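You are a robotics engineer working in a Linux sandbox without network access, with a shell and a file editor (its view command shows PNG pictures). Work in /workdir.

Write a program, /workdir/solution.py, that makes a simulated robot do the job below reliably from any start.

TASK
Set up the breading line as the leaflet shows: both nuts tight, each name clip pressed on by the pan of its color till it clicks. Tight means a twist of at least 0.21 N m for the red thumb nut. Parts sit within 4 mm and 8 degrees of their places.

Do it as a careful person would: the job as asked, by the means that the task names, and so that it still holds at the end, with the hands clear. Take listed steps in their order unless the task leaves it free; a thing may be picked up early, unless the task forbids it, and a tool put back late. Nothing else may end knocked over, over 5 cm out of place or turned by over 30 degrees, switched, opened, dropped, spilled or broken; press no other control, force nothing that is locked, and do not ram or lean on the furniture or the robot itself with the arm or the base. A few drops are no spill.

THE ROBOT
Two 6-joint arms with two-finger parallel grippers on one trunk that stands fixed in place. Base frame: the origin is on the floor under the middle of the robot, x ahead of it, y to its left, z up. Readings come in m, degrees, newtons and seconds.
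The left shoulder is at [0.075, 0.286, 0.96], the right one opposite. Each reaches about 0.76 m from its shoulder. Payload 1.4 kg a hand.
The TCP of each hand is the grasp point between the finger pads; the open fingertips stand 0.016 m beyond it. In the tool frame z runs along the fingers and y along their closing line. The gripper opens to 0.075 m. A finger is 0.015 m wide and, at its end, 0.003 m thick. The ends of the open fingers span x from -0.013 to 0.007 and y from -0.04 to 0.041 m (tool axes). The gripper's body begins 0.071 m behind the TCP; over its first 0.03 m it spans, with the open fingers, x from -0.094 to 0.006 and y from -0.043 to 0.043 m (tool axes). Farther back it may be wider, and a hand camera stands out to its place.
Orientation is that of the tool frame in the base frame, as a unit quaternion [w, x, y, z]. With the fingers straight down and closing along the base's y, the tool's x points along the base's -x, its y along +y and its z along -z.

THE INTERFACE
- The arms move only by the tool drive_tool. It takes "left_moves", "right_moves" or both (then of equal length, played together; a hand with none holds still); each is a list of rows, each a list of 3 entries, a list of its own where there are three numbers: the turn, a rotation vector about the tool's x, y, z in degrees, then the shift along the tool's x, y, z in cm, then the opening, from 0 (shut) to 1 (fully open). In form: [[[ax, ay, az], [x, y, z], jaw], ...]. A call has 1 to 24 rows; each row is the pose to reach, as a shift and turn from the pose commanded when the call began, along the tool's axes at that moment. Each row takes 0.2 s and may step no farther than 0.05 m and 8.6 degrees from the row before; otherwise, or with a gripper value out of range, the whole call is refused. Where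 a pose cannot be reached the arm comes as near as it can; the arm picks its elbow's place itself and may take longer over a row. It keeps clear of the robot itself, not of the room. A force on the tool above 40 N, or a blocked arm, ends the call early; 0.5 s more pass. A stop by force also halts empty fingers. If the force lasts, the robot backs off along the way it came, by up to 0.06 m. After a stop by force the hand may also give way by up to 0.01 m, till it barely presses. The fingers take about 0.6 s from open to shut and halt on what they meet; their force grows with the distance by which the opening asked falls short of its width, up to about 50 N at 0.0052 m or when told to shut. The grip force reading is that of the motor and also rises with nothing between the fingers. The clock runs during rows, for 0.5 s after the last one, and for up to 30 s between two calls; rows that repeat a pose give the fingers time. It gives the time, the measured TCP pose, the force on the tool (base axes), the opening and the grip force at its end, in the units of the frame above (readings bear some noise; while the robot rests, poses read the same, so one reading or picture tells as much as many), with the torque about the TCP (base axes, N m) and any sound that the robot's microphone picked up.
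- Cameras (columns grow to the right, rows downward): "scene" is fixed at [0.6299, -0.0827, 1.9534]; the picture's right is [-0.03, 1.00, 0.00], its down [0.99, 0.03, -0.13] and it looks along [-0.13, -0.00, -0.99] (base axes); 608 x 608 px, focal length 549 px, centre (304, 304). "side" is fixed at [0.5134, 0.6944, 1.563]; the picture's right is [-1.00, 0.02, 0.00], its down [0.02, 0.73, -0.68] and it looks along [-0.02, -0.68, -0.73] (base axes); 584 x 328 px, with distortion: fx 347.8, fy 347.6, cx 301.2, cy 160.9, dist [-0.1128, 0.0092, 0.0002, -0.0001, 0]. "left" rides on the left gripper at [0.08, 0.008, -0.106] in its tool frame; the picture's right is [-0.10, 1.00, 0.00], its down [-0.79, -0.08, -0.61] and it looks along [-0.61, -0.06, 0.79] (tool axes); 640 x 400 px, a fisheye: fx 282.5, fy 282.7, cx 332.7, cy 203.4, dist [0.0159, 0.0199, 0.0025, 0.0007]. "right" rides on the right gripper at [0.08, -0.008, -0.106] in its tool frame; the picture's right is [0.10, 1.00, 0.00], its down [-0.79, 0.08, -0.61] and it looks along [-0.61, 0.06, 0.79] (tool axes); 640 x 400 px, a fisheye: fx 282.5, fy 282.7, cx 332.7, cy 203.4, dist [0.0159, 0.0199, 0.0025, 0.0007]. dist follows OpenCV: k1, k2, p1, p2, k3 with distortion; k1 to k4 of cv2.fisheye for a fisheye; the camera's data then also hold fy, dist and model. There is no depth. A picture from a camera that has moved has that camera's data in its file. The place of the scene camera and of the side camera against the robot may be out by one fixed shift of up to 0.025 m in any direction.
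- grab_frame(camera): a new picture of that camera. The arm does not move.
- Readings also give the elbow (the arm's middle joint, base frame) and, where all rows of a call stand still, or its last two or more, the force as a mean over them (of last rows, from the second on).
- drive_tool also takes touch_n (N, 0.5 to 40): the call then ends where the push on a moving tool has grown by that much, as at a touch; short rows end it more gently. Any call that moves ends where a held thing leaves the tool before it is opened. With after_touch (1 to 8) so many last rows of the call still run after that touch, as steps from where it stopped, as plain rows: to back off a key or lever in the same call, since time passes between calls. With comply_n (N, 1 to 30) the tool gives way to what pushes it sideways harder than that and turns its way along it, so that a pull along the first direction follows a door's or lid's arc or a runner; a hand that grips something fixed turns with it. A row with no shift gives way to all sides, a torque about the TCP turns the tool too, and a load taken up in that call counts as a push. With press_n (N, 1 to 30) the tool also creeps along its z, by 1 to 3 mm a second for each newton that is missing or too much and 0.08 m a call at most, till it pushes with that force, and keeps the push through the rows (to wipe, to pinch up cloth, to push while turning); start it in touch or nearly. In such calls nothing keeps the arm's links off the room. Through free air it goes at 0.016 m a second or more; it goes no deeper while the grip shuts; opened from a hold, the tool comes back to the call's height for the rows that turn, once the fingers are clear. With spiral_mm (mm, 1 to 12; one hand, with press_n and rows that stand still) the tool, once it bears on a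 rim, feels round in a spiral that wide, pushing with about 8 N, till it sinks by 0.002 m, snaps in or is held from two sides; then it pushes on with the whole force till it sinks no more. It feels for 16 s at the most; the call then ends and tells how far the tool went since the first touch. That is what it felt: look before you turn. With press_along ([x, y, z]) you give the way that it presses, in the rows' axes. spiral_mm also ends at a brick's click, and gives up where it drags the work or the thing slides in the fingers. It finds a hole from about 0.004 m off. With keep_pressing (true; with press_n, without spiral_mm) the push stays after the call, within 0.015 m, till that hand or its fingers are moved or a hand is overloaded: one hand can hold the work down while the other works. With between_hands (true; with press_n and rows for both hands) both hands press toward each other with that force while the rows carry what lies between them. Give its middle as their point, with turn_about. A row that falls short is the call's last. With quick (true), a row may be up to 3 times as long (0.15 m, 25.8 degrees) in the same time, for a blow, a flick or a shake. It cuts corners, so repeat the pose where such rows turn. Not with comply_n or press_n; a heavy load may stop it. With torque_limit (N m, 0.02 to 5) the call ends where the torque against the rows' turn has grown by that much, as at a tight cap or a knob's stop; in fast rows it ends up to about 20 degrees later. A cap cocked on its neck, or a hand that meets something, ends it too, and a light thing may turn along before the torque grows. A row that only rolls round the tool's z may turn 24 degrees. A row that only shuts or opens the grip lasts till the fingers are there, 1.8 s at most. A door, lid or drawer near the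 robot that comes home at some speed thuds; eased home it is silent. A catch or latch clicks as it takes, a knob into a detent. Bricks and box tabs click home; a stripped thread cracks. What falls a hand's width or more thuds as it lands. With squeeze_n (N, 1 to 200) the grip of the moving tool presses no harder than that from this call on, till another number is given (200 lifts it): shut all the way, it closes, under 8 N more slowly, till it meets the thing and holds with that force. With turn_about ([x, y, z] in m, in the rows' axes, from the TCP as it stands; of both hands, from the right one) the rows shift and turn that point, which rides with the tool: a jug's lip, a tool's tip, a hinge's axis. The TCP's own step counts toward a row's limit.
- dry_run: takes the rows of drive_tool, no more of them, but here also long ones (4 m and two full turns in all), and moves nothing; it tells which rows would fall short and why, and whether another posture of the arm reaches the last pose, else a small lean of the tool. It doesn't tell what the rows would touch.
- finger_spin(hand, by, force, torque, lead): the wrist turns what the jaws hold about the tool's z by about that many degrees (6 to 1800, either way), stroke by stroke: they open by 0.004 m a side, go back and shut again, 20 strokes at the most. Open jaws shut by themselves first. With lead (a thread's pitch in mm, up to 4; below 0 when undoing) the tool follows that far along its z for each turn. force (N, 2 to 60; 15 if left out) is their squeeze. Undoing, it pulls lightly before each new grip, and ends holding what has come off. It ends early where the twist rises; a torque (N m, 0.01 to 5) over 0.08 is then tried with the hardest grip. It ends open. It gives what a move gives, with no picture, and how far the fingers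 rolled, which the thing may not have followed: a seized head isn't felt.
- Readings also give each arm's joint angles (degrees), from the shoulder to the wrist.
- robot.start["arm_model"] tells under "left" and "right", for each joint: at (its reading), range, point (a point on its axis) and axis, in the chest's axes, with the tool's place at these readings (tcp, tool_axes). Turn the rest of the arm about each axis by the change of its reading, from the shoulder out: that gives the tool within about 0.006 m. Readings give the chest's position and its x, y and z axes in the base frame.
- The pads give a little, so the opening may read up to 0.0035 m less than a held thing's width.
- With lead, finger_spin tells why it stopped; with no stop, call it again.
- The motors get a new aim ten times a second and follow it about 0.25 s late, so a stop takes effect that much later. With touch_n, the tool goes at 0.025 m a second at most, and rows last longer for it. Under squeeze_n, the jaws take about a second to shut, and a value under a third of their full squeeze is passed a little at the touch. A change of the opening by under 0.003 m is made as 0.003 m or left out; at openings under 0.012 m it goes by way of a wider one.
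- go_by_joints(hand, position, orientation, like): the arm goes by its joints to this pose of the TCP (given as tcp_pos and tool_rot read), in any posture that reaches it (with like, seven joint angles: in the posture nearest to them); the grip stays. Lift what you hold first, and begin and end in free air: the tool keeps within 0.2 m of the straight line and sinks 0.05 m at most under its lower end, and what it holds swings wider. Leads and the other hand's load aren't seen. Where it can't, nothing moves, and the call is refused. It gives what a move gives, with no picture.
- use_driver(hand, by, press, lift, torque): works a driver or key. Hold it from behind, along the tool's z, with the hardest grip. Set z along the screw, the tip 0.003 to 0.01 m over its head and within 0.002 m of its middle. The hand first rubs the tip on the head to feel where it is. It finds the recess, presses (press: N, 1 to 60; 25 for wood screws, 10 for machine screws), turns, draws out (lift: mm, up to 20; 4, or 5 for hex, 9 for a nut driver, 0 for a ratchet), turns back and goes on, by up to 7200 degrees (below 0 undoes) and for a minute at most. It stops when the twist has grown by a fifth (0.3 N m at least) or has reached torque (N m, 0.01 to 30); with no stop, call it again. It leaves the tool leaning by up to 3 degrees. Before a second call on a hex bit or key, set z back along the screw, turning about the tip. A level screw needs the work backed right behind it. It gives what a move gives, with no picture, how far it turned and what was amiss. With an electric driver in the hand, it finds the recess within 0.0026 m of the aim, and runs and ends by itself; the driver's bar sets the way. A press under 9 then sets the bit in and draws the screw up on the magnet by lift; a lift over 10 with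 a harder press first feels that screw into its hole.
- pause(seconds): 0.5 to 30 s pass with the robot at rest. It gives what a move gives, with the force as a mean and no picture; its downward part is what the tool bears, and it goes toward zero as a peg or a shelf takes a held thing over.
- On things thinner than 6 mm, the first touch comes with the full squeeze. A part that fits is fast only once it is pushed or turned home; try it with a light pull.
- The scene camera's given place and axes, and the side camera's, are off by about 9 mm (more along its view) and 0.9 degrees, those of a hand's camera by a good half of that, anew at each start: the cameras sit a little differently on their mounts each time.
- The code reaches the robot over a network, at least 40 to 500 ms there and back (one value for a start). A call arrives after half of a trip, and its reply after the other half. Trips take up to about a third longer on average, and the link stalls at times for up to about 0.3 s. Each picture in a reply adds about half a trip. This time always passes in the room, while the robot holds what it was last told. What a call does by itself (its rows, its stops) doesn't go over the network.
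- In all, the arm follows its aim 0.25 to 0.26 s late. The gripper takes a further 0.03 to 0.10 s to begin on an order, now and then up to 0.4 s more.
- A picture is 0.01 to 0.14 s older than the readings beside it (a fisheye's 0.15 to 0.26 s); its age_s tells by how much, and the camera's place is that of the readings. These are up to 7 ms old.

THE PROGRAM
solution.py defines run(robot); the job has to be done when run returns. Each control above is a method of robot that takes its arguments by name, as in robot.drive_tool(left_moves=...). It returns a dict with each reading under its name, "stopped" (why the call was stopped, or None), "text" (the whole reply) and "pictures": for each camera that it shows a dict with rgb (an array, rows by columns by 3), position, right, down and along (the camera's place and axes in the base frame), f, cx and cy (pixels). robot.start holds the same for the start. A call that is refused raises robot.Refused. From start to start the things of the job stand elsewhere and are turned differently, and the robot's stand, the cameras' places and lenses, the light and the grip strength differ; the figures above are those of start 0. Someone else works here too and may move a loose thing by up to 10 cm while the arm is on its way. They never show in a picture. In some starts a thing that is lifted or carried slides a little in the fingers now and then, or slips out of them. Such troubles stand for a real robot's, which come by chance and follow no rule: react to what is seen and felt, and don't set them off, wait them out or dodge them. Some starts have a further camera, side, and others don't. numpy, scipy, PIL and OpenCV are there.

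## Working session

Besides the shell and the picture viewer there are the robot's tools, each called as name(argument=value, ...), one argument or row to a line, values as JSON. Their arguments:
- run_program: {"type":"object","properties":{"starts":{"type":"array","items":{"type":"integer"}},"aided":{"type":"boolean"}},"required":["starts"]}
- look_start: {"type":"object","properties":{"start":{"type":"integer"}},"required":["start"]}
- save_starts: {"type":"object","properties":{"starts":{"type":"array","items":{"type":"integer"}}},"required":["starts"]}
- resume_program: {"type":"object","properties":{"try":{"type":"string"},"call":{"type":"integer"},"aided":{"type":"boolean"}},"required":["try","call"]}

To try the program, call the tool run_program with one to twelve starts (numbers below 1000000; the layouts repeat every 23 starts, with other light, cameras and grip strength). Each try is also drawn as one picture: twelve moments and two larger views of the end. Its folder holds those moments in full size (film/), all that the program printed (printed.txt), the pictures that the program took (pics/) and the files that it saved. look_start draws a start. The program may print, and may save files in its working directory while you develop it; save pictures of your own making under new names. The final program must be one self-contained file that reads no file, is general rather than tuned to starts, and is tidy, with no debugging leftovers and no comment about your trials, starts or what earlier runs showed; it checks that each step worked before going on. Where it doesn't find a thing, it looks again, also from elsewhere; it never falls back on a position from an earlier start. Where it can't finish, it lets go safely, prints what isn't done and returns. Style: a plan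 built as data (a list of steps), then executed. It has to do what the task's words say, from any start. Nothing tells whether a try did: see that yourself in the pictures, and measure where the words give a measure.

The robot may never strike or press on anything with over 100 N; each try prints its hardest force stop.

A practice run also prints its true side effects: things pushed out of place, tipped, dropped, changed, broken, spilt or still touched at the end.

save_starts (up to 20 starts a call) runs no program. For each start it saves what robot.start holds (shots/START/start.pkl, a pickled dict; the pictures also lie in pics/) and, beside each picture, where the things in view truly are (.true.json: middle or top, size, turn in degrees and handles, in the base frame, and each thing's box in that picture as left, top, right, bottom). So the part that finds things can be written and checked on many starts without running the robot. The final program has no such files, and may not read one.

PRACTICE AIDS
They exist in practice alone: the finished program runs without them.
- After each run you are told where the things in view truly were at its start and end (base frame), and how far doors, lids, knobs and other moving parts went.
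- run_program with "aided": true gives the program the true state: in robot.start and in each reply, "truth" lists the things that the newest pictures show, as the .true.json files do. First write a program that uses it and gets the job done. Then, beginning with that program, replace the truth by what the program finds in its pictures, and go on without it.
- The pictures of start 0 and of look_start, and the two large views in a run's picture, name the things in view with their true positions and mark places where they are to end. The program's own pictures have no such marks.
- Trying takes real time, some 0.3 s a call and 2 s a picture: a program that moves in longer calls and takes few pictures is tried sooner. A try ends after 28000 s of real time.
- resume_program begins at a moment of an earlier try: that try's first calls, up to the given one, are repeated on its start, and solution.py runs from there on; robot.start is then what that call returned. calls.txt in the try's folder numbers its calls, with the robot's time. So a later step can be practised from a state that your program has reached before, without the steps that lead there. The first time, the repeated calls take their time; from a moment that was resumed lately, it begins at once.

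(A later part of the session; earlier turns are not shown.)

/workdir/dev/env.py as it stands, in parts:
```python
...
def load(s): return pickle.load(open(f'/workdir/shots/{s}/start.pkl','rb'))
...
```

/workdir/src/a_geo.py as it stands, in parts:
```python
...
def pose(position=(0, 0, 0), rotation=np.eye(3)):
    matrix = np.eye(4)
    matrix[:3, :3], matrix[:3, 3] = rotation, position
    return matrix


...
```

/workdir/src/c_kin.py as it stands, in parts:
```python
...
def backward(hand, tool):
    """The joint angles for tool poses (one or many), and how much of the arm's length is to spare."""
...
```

run_program(
  starts=[21,0,13,19,2,5],
)

```text
start 21: the program ran to its end; ended at 323 s after 209 calls; force stops 0; side effects: none; picture: runs/007_start21/film.png
truly, at the start (base frame, m): breading frame middle [0.571, 0.168, 0.778], turned -91.0 degrees; white breading pan middle [0.464, 0.555, 0.765], turned 10.0 degrees; yellow breading pan middle [0.638, 0.485, 0.765], turned -68.0 degrees; orange breading pan middle [0.324, 0.551, 0.765], turned -4.0 degrees; sifting grid middle [0.664, -0.127, 0.761], turned 148.0 degrees; draining grid middle [0.463, -0.118, 0.761], turned 158.0 degrees; drip bridge middle [0.536, -0.301, 0.755], turned -83.0 degrees; drip bridge middle [0.294, -0.069, 0.755], turned -172.0 degrees; fork cup middle [0.453, -0.235, 0.782], turned 120.0 degrees; splash guard middle [0.363, 0.183, 0.777], turned -91.0 degrees; starch name clip middle [0.271, 0.207, 0.747], turned 174.0 degrees; egg name clip middle [0.27, 0.286, 0.747], turned 91.0 degrees; crumbs name clip middle [0.275, 0.147, 0.747], turned 106.0 degrees; red thumb nut middle [0.321, 0.404, 0.748], turned -36.0 degrees; red thumb nut middle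 [0.302, 0.074, 0.748], turned 37.0 degrees
truly, at the end (base frame, m): breading frame middle [0.571, 0.168, 0.778], turned -91.0 degrees; white breading pan middle [0.464, 0.555, 0.765], turned 10.0 degrees; yellow breading pan middle [0.638, 0.485, 0.765], turned -68.0 degrees; orange breading pan middle [0.324, 0.551, 0.765], turned -4.0 degrees; sifting grid middle [0.664, -0.127, 0.761], turned 148.0 degrees; draining grid middle [0.463, -0.118, 0.761], turned 158.0 degrees; drip bridge middle [0.536, -0.301, 0.755], turned -83.0 degrees; drip bridge middle [0.294, -0.069, 0.755], turned -172.0 degrees; fork cup middle [0.453, -0.235, 0.782], turned 120.0 degrees; splash guard middle [0.363, 0.183, 0.777], turned -91.0 degrees; starch name clip middle [0.271, 0.207, 0.747], turned 174.0 degrees; egg name clip middle [0.27, 0.286, 0.747], turned 91.0 degrees; crumbs name clip middle [0.275, 0.147, 0.747], turned 106.0 degrees; red thumb nut middle [0.321, 0.404, 0.748], turned -36.0 degrees; red thumb nut middle [0.302, 0.074, 0.748], turned 37.0 degrees

start 0: the program ran to its end; ended at 71 s after 40 calls; force stops 0; side effects: none; picture: runs/007_start0/film.png
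truly, at the start (base frame, m): breading frame middle [0.622, -0.059, 0.778], turned -85.0 degrees; white breading pan middle [0.551, 0.264, 0.765], turned -4.0 degrees; yellow breading pan middle [0.782, 0.282, 0.765], turned -137.0 degrees; orange breading pan middle [0.418, 0.253, 0.765], turned -3.0 degrees; sifting grid middle [0.714, -0.337, 0.761], turned -74.0 degrees; draining grid middle [0.561, -0.352, 0.761], turned -6.0 degrees; drip bridge middle [0.476, -0.377, 0.755], turned -169.0 degrees; drip bridge middle [0.413, -0.369, 0.755], turned 0.0 degrees; fork cup middle [0.513, -0.584, 0.782], turned -74.0 degrees; splash guard middle [0.443, -0.05, 0.777], turned -90.0 degrees; starch name clip middle [0.38, -0.099, 0.747], turned 79.0 degrees; egg name clip middle [0.383, 0.05, 0.747], turned -111.0 degrees; crumbs name clip middle [0.382, -0.211, 0.747], turned -8.0 degrees; red thumb nut middle [0.399, 0.135, 0.748], turned 85.0 degrees; red thumb nut middle [0.356, -0.321, 0.748], turned 155.0 degrees
truly, at the end (base frame, m): breading frame middle [0.622, -0.059, 0.778], turned -85.0 degrees; white breading pan middle [0.551, 0.264, 0.765], turned -4.0 degrees; yellow breading pan middle [0.782, 0.282, 0.765], turned -137.0 degrees; orange breading pan middle [0.418, 0.253, 0.765], turned -3.0 degrees; sifting grid middle [0.714, -0.337, 0.761], turned -74.0 degrees; draining grid middle [0.561, -0.352, 0.761], turned -6.0 degrees; drip bridge middle [0.476, -0.377, 0.755], turned -169.0 degrees; drip bridge middle [0.413, -0.369, 0.755], turned 0.0 degrees; fork cup middle [0.513, -0.584, 0.782], turned -74.0 degrees; splash guard middle [0.443, -0.05, 0.777], turned -90.0 degrees; starch name clip middle [0.38, -0.099, 0.747], turned 79.0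 degrees; egg name clip middle [0.383, 0.05, 0.747], turned -111.0 degrees; crumbs name clip middle [0.382, -0.211, 0.747], turned -8.0 degrees; red thumb nut middle [0.399, 0.135, 0.748], turned 85.0 degrees; red thumb nut middle [0.356, -0.321, 0.748], turned 155.0 degrees

start 13: the program ran to its end; ended at 75 s after 40 calls; force stops 0; side effects: none; picture: runs/007_start13/film.png
truly, at the start (base frame, m): breading frame middle [0.643, 0.079, 0.778], turned -98.0 degrees; white breading pan middle [0.563, 0.424, 0.765], turned 8.0 degrees; yellow breading pan middle [0.749, 0.459, 0.765], turned -90.0 degrees; orange breading pan middle [0.419, 0.466, 0.765], turned 11.0 degrees; sifting grid middle [0.705, -0.317, 0.761], turned 4.0 degrees; draining grid middle [0.559, -0.302, 0.761], turned -36.0 degrees; drip bridge middle [0.439, -0.457, 0.755], turned 83.0 degrees; drip bridge middle [0.529, -0.197, 0.755], turned -94.0 degrees; fork cup middle [0.389, -0.377, 0.782], turned 49.0 degrees; splash guard middle [0.446, 0.084, 0.777], turned -91.0 degrees; starch name clip middle [0.363, 0.085, 0.747], turned -89.0 degrees; egg name clip middle [0.381, 0.228, 0.747], turned -151.0 degrees; crumbs name clip middle [0.392, 0.008, 0.747], turned -106.0 degrees; red thumb nut middle [0.439, 0.306, 0.748], turned -110.0 degrees; red thumb nut middle [0.378, -0.125, 0.748], turned -60.0 degrees
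truly, at the end (base frame, m): breading frame middle [0.643, 0.079, 0.778], turned -98.0 degrees; white breading pan middle [0.563, 0.424, 0.765], turned 8.0 degrees; yellow breading pan middle [0.749, 0.459, 0.765], turned -90.0 degrees; orange breading pan middle [0.419, 0.466, 0.765], turned 11.0 degrees; sifting grid middle [0.705, -0.317, 0.761], turned 4.0 degrees; draining grid middle [0.559, -0.302, 0.761], turned -36.0 degrees; drip bridge middle [0.439, -0.457, 0.755], turned 83.0 degrees; drip bridge middle [0.529, -0.197, 0.755], turned -94.0 degrees; fork cup middle [0.389, -0.377, 0.782], turned 49.0 degrees; splash guard middle [0.446, 0.084, 0.777], turned -91.0 degrees; starch name clip middle [0.363, 0.085, 0.747], turned -89.0 degrees; egg name clip middle [0.381, 0.228, 0.747], turned -151.0 degrees; crumbs name clip middle [0.392, 0.008, 0.747], turned -106.0 degrees; red thumb nut middle [0.439, 0.306, 0.748], turned -110.0 degrees; red thumb nut middle [0.378, -0.125, 0.748], turned -60.0 degrees

start 19: the program ran to its end; ended at 68 s after 40 calls; force stops 0; side effects: none; picture: runs/007_start19/film.png
truly, at the start (base frame, m): breading frame middle [0.573, 0.119, 0.778], turned 100.0 degrees; white breading pan middle [0.448, 0.442, 0.765], turned 7.0 degrees; yellow breading pan middle [0.699, 0.451, 0.765], turned -94.0 degrees; orange breading pan middle [0.316, 0.442, 0.765], turned -5.0 degrees; sifting grid middle [0.576, -0.238, 0.761], turned 90.0 degrees; draining grid middle [0.429, -0.241, 0.761], turned -73.0 degrees; drip bridge middle [0.456, -0.341, 0.755], turned 105.0 degrees; drip bridge middle [0.283, -0.193, 0.755], turned -11.0 degrees; fork cup middle [0.65, -0.163, 0.782], turned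 -19.0 degrees; splash guard middle [0.33, 0.179, 0.777], turned -90.0 degrees; starch name clip middle [0.285, 0.083, 0.747], turned -90.0 degrees; egg name clip middle [0.267, 0.272, 0.747], turned 71.0 degrees; crumbs name clip middle [0.381, -0.053, 0.747], turned 94.0 degrees; red thumb nut middle [0.387, 0.308, 0.748], turned 147.0 degrees; red thumb nut middle [0.41, -0.153, 0.748], turned 71.0 degrees
truly, at the end (base frame, m): breading frame middle [0.573, 0.119, 0.778], turned 100.0 degrees; white breading pan middle [0.448, 0.442, 0.765], turned 7.0 degrees; yellow breading pan middle [0.699, 0.451, 0.765], turned -94.0 degrees; orange breading pan middle [0.316, 0.442, 0.765], turned -5.0 degrees; sifting grid middle [0.576, -0.238, 0.761], turned 90.0 degrees; draining grid middle [0.429, -0.241, 0.761], turned -73.0 degrees; drip bridge middle [0.456, -0.341, 0.755], turned 105.0 degrees; drip bridge middle [0.283, -0.193, 0.755], turned -11.0 degrees; fork cup middle [0.65, -0.163, 0.782], turned -19.0 degrees; splash guard middle [0.33, 0.179, 0.777], turned -90.0 degrees; starch name clip middle [0.285, 0.083, 0.747], turned -90.0 degrees; egg name clip middle [0.267, 0.272, 0.747], turned 71.0 degrees; crumbs name clip middle [0.381, -0.053, 0.747], turned 94.0 degrees; red thumb nut middle [0.387, 0.308, 0.748], turned 147.0 degrees; red thumb nut middle [0.41, -0.153, 0.748], turned 71.0 degrees

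start 2: the program ran to its end; ended at 68 s after 40 calls; force stops 0; side effects: none; picture: runs/007_start2/film.png
truly, at the start (base frame, m): breading frame middle [0.667, 0.012, 0.778], turned -87.0 degrees; white breading pan middle [0.594, 0.389, 0.765], turned 1.0 degrees; yellow breading pan middle [0.789, 0.372, 0.765], turned -112.0 degrees; orange breading pan middle [0.46, 0.376, 0.765], turned -177.0 degrees; sifting grid middle [0.689, -0.257, 0.761], turned 94.0 degrees; draining grid middle [0.546, -0.282, 0.761], turned 21.0 degrees; drip bridge middle [0.474, -0.441, 0.755], turned -163.0 degrees; drip bridge middle [0.46, -0.25, 0.755], turned -1.0 degrees; fork cup middle [0.77, -0.384, 0.782], turned -160.0 degrees; splash guard middle [0.494, 0.053, 0.777], turned 92.0 degrees; starch name clip middle [0.424, 0.104, 0.747], turned -44.0 degrees; egg name clip middle [0.423, 0.171, 0.747], turned -71.0 degrees; crumbs name clip middle [0.42, 0.017, 0.747], turned -54.0 degrees; red thumb nut middle [0.547, 0.254, 0.748], turned -79.0 degrees; red thumb nut middle [0.502, -0.154, 0.748], turned -153.0 degrees
truly, at the end (base frame, m): breading frame middle [0.667, 0.012, 0.778], turned -87.0 degrees; white breading pan middle [0.594, 0.389, 0.765], turned 1.0 degrees; yellow breading pan middle [0.789, 0.372, 0.765], turned -112.0 degrees; orange breading pan middle [0.46, 0.376, 0.765], turned -177.0 degrees; sifting grid middle [0.689, -0.257, 0.761], turned 94.0 degrees; draining grid middle [0.546, -0.282, 0.761], turned 21.0 degrees; drip bridge middle [0.474, -0.441, 0.755], turned -163.0 degrees; drip bridge middle [0.46, -0.25, 0.755], turned -1.0 degrees; fork cup middle [0.77, -0.384, 0.782], turned -160.0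 degrees; splash guard middle [0.494, 0.053, 0.777], turned 92.0 degrees; starch name clip middle [0.424, 0.104, 0.747], turned -44.0 degrees; egg name clip middle [0.423, 0.171, 0.747], turned -71.0 degrees; crumbs name clip middle [0.42, 0.017, 0.747], turned -54.0 degrees; red thumb nut middle [0.547, 0.254, 0.748], turned -79.0 degrees; red thumb nut middle [0.502, -0.154, 0.748], turned -153.0 degrees

start 5: the program ran to its end; ended at 69 s after 40 calls; force stops 0; side effects: none; picture: runs/007_start5/film.png
truly, at the start (base frame, m): breading frame middle [0.65, 0.058, 0.778], turned -94.0 degrees; white breading pan middle [0.548, 0.406, 0.765], turned 0.0 degrees; yellow breading pan middle [0.703, 0.329, 0.765], turned 86.0 degrees; orange breading pan middle [0.411, 0.368, 0.765], turned -6.0 degrees; sifting grid middle [0.771, -0.226, 0.761], turned 125.0 degrees; draining grid middle [0.578, -0.224, 0.761], turned 0.0 degrees; drip bridge middle [0.497, -0.28, 0.755], turned -178.0 degrees; drip bridge middle [0.406, -0.285, 0.755], turned -15.0 degrees; fork cup middle [0.664, -0.354, 0.782], turned 136.0 degrees; splash guard middle [0.476, 0.05, 0.777], turned -93.0 degrees; starch name clip middle [0.371, 0.07, 0.747], turned -88.0 degrees; egg name clip middle [0.395, 0.17, 0.747], turned -10.0 degrees; crumbs name clip middle [0.393, -0.045, 0.747], turned -29.0 degrees; red thumb nut middle [0.416, 0.25, 0.748], turned 119.0 degrees; red thumb nut middle [0.382, -0.13, 0.748], turned -95.0 degrees
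truly, at the end (base frame, m): breading frame middle [0.65, 0.058, 0.778], turned -94.0 degrees; white breading pan middle [0.548, 0.406, 0.765], turned 0.0 degrees; yellow breading pan middle [0.703, 0.329, 0.765], turned 86.0 degrees; orange breading pan middle [0.411, 0.368, 0.765], turned -6.0 degrees; sifting grid middle [0.771, -0.226, 0.761], turned 125.0 degrees; draining grid middle [0.578, -0.224, 0.761], turned 0.0 degrees; drip bridge middle [0.497, -0.28, 0.755], turned -178.0 degrees; drip bridge middle [0.406, -0.285, 0.755], turned -15.0 degrees; fork cup middle [0.664, -0.354, 0.782], turned 136.0 degrees; splash guard middle [0.476, 0.05, 0.777], turned -93.0 degrees; starch name clip middle [0.371, 0.07, 0.747], turned -88.0 degrees; egg name clip middle [0.395, 0.17, 0.747], turned -10.0 degrees; crumbs name clip middle [0.393, -0.045, 0.747], turned -29.0 degrees; red thumb nut middle [0.416, 0.25, 0.748], turned 119.0 degrees; red thumb nut middle [0.382, -0.13, 0.748], turned -95.0 degrees
```

```bash
cd /workdir; ls runs; cat > t.py <<'E'
exec(open('dev/env.py').read())
st,log=pickle.load(open(glob.glob('runs/007*/log.pkl')[0],'rb'))
on=False;n=0
for tag,d in log:
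    if tag[0]=='move' and tag[1]=='left':
        qc=backward('left',pose(tag[2],tag[3]))[0];q=np.delete(d['left_joint angles'],2);n+=1
        if n>11 and n<82: print('%.1f'%d['time_s'],qc,q-qc,d['left_ft_force'])
    elif tag[0]=='pause' and n<82: print('   pause',np.delete(d['left_joint angles'],2)-qc)
E
python3 t.py
```

```text
003_start6
004_start0
005_start21
006_start21
007_start0
007_start13
007_start19
007_start2
007_start21
007_start5
33.5 [-22.91   8.01  91.46  80.53  90.   -22.91] [ 0.31  1.29 -1.06 -1.03  0.7   3.31] [5.2, 1.3, 1.1]
```

```bash
cd /workdir; ls; wc -l src/* dev/*; cat src/a_geo.py src/b_shapes.py src/c_kin.py
```

```text
crop.py
dev
fits6.pkl
mo.py
mont.py
pics
rect.py
runs
shots
solution.py
src
start0
t.py
v
   88 src/a_geo.py
   98 src/b_shapes.py
   54 src/c_kin.py
  186 src/d_view.py
   15 dev/cam.py
   46 dev/dims.py
   22 dev/e1.py
   35 dev/env.py
   18 dev/kin.py
   44 dev/models.py
   39 dev/xlib.py
  645 total
"""Sets up the breading line as its leaflet shows, with two soft arms and their cameras."""
import itertools

import cv2
import numpy as np
from scipy.spatial.transform import Rotation

MM = 0.001
DEG = np.pi / 180
TABLE = 0.74
EX, EY, EZ = np.eye(3)


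# ---------------------------------------------------------------- geometry

def turn(vector):
    """The rotation matrix of a rotation vector in radians."""
    return cv2.Rodrigues(np.asarray(vector, float))[0]


def turn_vector(matrix):
    return Rotation.from_matrix(matrix).as_rotvec()


def rot_x(degrees):
    return turn(EX * degrees * DEG)


def rot_y(degrees):
    return turn(EY * degrees * DEG)


def rot_z(degrees):
    return turn(EZ * degrees * DEG)


def pose(position=(0, 0, 0), rotation=np.eye(3)):
    matrix = np.eye(4)
    matrix[:3, :3], matrix[:3, 3] = rotation, position
    return matrix


def flat_pose(x, y, yaw, z=TABLE):
    return pose((x, y, z), rot_z(yaw))


def inverse(matrix):
    return pose(-matrix[:3, :3].T @ matrix[:3, 3], matrix[:3, :3].T)


def apply(matrix, points):
    return np.asarray(points, float) @ matrix[:3, :3].T + matrix[:3, 3]


def nudge(matrix, step):
    """The pose shifted by step[:3] and turned about its own origin by step[3:], in outer axes."""
    return pose(matrix[:3, 3] + step[:3], turn(step[3:]) @ matrix[:3, :3])


def raised(matrix, height):
    return pose(matrix[:3, 3] + EZ * height, matrix[:3, :3])


def gap(target, start):
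    """The step that nudges start onto target."""
    return np.r_[target[:3, 3] - start[:3, 3], turn_vector(target[:3, :3] @ start[:3, :3].T)]


def yaw_of(matrix):
    return np.arctan2(matrix[1, 0], matrix[0, 0]) / DEG


def tilt_of(matrix):
    return np.arccos(np.clip(matrix[2, 2], -1, 1)) / DEG


def wrap(degrees, period=360):
    return (degrees + period / 2) % period - period / 2


def length(vector):
    return np.linalg.norm(vector, axis=-1)


def unit(vector):
    return vector / (length(vector)[..., None] + 1e-12)


# ---------------------------------------------------------------- shapes of the parts

def ring(x, y, z, radius, count=32):
    angle = np.linspace(0, 2 * np.pi, count + 1)
    return np.c_[x + radius * np.cos(angle), y + radius * np.sin(angle), np.full(count + 1, z)]


def rounded(half_x, half_y, z, radius):
    """The four straight sides of a rectangle with rounded corners."""
    sides = [[(s * half_x, radius - half_y, z), (s * half_x, half_y - radius, z)] for s in (-1, 1)]
    return sides + [[(radius - half_x, s * half_y, z), (half_x - radius, s * half_y, z)] for s in (-1, 1)]


class Shape:
    """A rigid thing, given in mm: boxes (x0, x1, y0, y1, z0, z1) whose edges show, upright posts
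    (x, y, radius, z0, z1), further lines, and blocks that only hide what lies behind them."""

    def __init__(self, boxes=(), posts=(), lines=(), blocks=(), spacing=2.0):
        self.posts = np.reshape(posts, (-1, 5)) * MM
        solids = np.reshape(list(boxes) + list(blocks), (-1, 3, 2)) * MM
        self.low, self.high = solids[:, :, 0], solids[:, :, 1]
        self.spacing = spacing * MM
        edges = [self._box_edges(box) for box in solids[:len(boxes)]]
        rims = [ring(x, y, z, radius) for x, y, radius, *ends in posts for z in ends]
        for line in list(lines) + rims:
            line = np.array(line) * MM
            edges += [self._samples(a, b) for a, b in zip(line, line[1:])]
        self.points = np.vstack([points for points, _ in edges])
        self.steps = np.vstack([steps for _, steps in edges])
        self.bounds = np.array([self.points.min(0), self.points.max(0)])

    def _samples(self, start, end):
        count = max(1, round(float(length(end - start)) / self.spacing))
        step = (end - start) / count
        return start + np.outer(np.arange(count) + 0.5, step), np.tile(step, (count, 1))

    def _box_edges(self, box):
        """Samples of a box's edges, without those that lie flush with or inside other boxes."""
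        points, steps = [], []
        for axis, side_a, side_b in itertools.product(range(3), (0, 1), (0, 1)):
            a, b = (axis + 1) % 3, (axis + 2) % 3
            ends = np.zeros((2, 3))
            ends[:, axis], ends[:, a], ends[:, b] = box[axis], box[a, side_a], box[b, side_b]
            along, step = self._samples(*ends)
            filled = sum(self.distance(along + 1e-4 * (i * np.eye(3)[a] + j * np.eye(3)[b])) < 0
                         for i in (-1, 1) for j in (-1, 1))
            points.append(along[filled == 1])
            steps.append(step[filled == 1])
        return np.vstack(points), np.vstack(steps)

    def distance(self, points):
        """The distance of points from the solid, below zero inside it."""
        points = points[:, None]
        beyond = np.maximum(self.low - points, points - self.high)
        x, y, radius, bottom, top = self.posts.T
        radial = np.hypot(points[..., 0] - x, points[..., 1] - y) - radius
        axial = np.maximum(bottom - points[..., 2], points[..., 2] - top)
        parts = [length(np.maximum(b, 0)) + np.minimum(b.max(-1), 0)
                 for b in (beyond, np.stack([radial, axial], -1))]
        return np.hstack(parts).min(1)

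    def edges(self, eye):
        """Edge samples and their steps, with the outlines of the posts as seen from eye."""
        points, steps = [self.points], [self.steps]
        for x, y, radius, bottom, top in self.posts:
            toward = eye[:2] - (x, y)
            spread = np.arccos(min(1.0, radius / length(toward)))
            for angle in np.arctan2(toward[1], toward[0]) + np.array([-spread, spread]):
                foot = np.array([x + radius * np.cos(angle), y + radius * np.sin(angle), bottom])
                along, step = self._samples(foot, foot + EZ * (top - bottom))
                points.append(along)
                steps.append(step)
        return np.vstack(points), np.vstack(steps)

    def hides(self, eye, points, margin=-0.2 * MM):
        """Whether the solid, grown by margin, lies between eye and each of the points."""
        rays = points - eye
        rays[np.abs(rays) < 1e-9] = 1e-9
        hidden = np.zeros(len(points), bool)
        near = np.flatnonzero(crosses(eye, rays, self.bounds[:1] - 0.01, self.bounds[1:] + 0.01)[:, 0])
        rays = rays[near]
        hit = crosses(eye, rays, self.low - margin, self.high + margin).any(1)
        for x, y, radius, bottom, top in self.posts:
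            spans = np.clip((np.array([[bottom - margin], [top + margin]]) - eye[2]) / rays[:, 2], 0, 1)
            first, last = spans.min(0), spans.max(0)
            offset = eye[:2] - (x, y)
            closest = np.clip(-(rays[:, :2] @ offset) / (rays[:, :2] ** 2).sum(1), first, last)
            hit |= (last > first) & (length(offset + closest[:, None] * rays[:, :2]) < radius + margin)
        hidden[near] = hit
        return hidden


def crosses(eye, rays, low, high):
    """For each ray from eye and each box, whether the ray enters the box before its own end."""
    a, b = (low - eye) / rays[:, None], (high - eye) / rays[:, None]
    return np.maximum(np.minimum(a, b).max(-1), 0) < np.minimum(np.maximum(a, b).min(-1), 1)


# ---------------------------------------------------------------- kinematics of one arm

SIDE = {"left": 1.0, "right": -1.0}
FOOT = np.array([0.06, 0.3, 0.96])
UPPER_ARM, FOREARM, WRIST = 0.264, np.array([-0.06, 0, 0.245]), 0.074
HAND = np.array([0.044, 0, 0.1663])
JOINT_RANGE = np.array([[-148, 173], [-88, 118], [2, 175], [-88, 88], [2, 178], [-118, 118]], float)
FINGERS_DOWN = np.diag([-1.0, 1.0, -1.0])


def joint_frames(hand, joints):
    """The tool's pose at these joint angles, with a point on each joint's axis and that axis."""
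    side = SIDE[hand]
    links = [(FOOT * (1, side, 1), -side * EZ), (0.02 * EX, EY), (UPPER_ARM * EZ, EY),
             (FOREARM, EY), (WRIST * EZ, -side * EX), (0 * EZ, -side * EZ)]
    point, rotation, points, axes = np.zeros(3), np.eye(3), [], []
    for (offset, axis), angle in zip(links, np.asarray(joints) - (0, 0, 0, 0, 90, 0)):
        point = point + rotation @ offset
        points.append(point)
        axes.append(rotation @ axis)
        rotation = rotation @ turn(axis * angle * DEG)
    return pose(point + rotation @ HAND, rotation), np.array(points), np.array(axes)


def forward(hand, joints):
    return joint_frames(hand, joints)[0]


def tool_jacobian(hand, joints):
    """The tool's shift and turn for one degree of each joint."""
    tool, points, axes = joint_frames(hand, joints)
    return np.hstack([np.cross(axes, tool[:3, 3] - points), axes]).T * DEG


def backward(hand, tool):
    """The joint angles for tool poses (one or many), and how much of the arm's length is to spare."""
    side, rotation = SIDE[hand], tool[..., :3, :3]
    x, y, z = np.moveaxis(tool[..., :3, 3] - rotation @ HAND - FOOT * (1, side, 1), -1, 0)
    swing = np.arctan2(y, x)
    cos, sin = np.cos(swing)[..., None], np.sin(swing)[..., None]
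    ahead = cos * rotation[..., 0, :] + sin * rotation[..., 1, :]
    across = cos * rotation[..., 1, :] - sin * rotation[..., 0, :]
    pitch = np.arctan2(ahead[..., 2], rotation[..., 2, 2]) % (2 * np.pi)
    out, up = np.hypot(x, y) - 0.02 - WRIST * np.sin(pitch), z - WRIST * np.cos(pitch)
    span, forearm = np.hypot(out, up), length(FOREARM)
    bend = np.arccos(np.clip((span ** 2 - UPPER_ARM ** 2 - forearm ** 2) / (2 * UPPER_ARM * forearm), -1, 1))
    shoulder = np.arctan2(out, up) - np.arctan2(forearm * np.sin(bend), UPPER_ARM + forearm * np.cos(bend))
    elbow = bend + np.arctan2(-FOREARM[0], FOREARM[2])
    joints = [-side * swing, shoulder, elbow, pitch - shoulder - elbow,
              np.pi / 2 + side * np.arcsin(np.clip(across[..., 2], -1, 1)),
              -side * np.arctan2(across[..., 0], across[..., 1])]
    return np.stack(joints, -1) / DEG, UPPER_ARM + forearm - span
```

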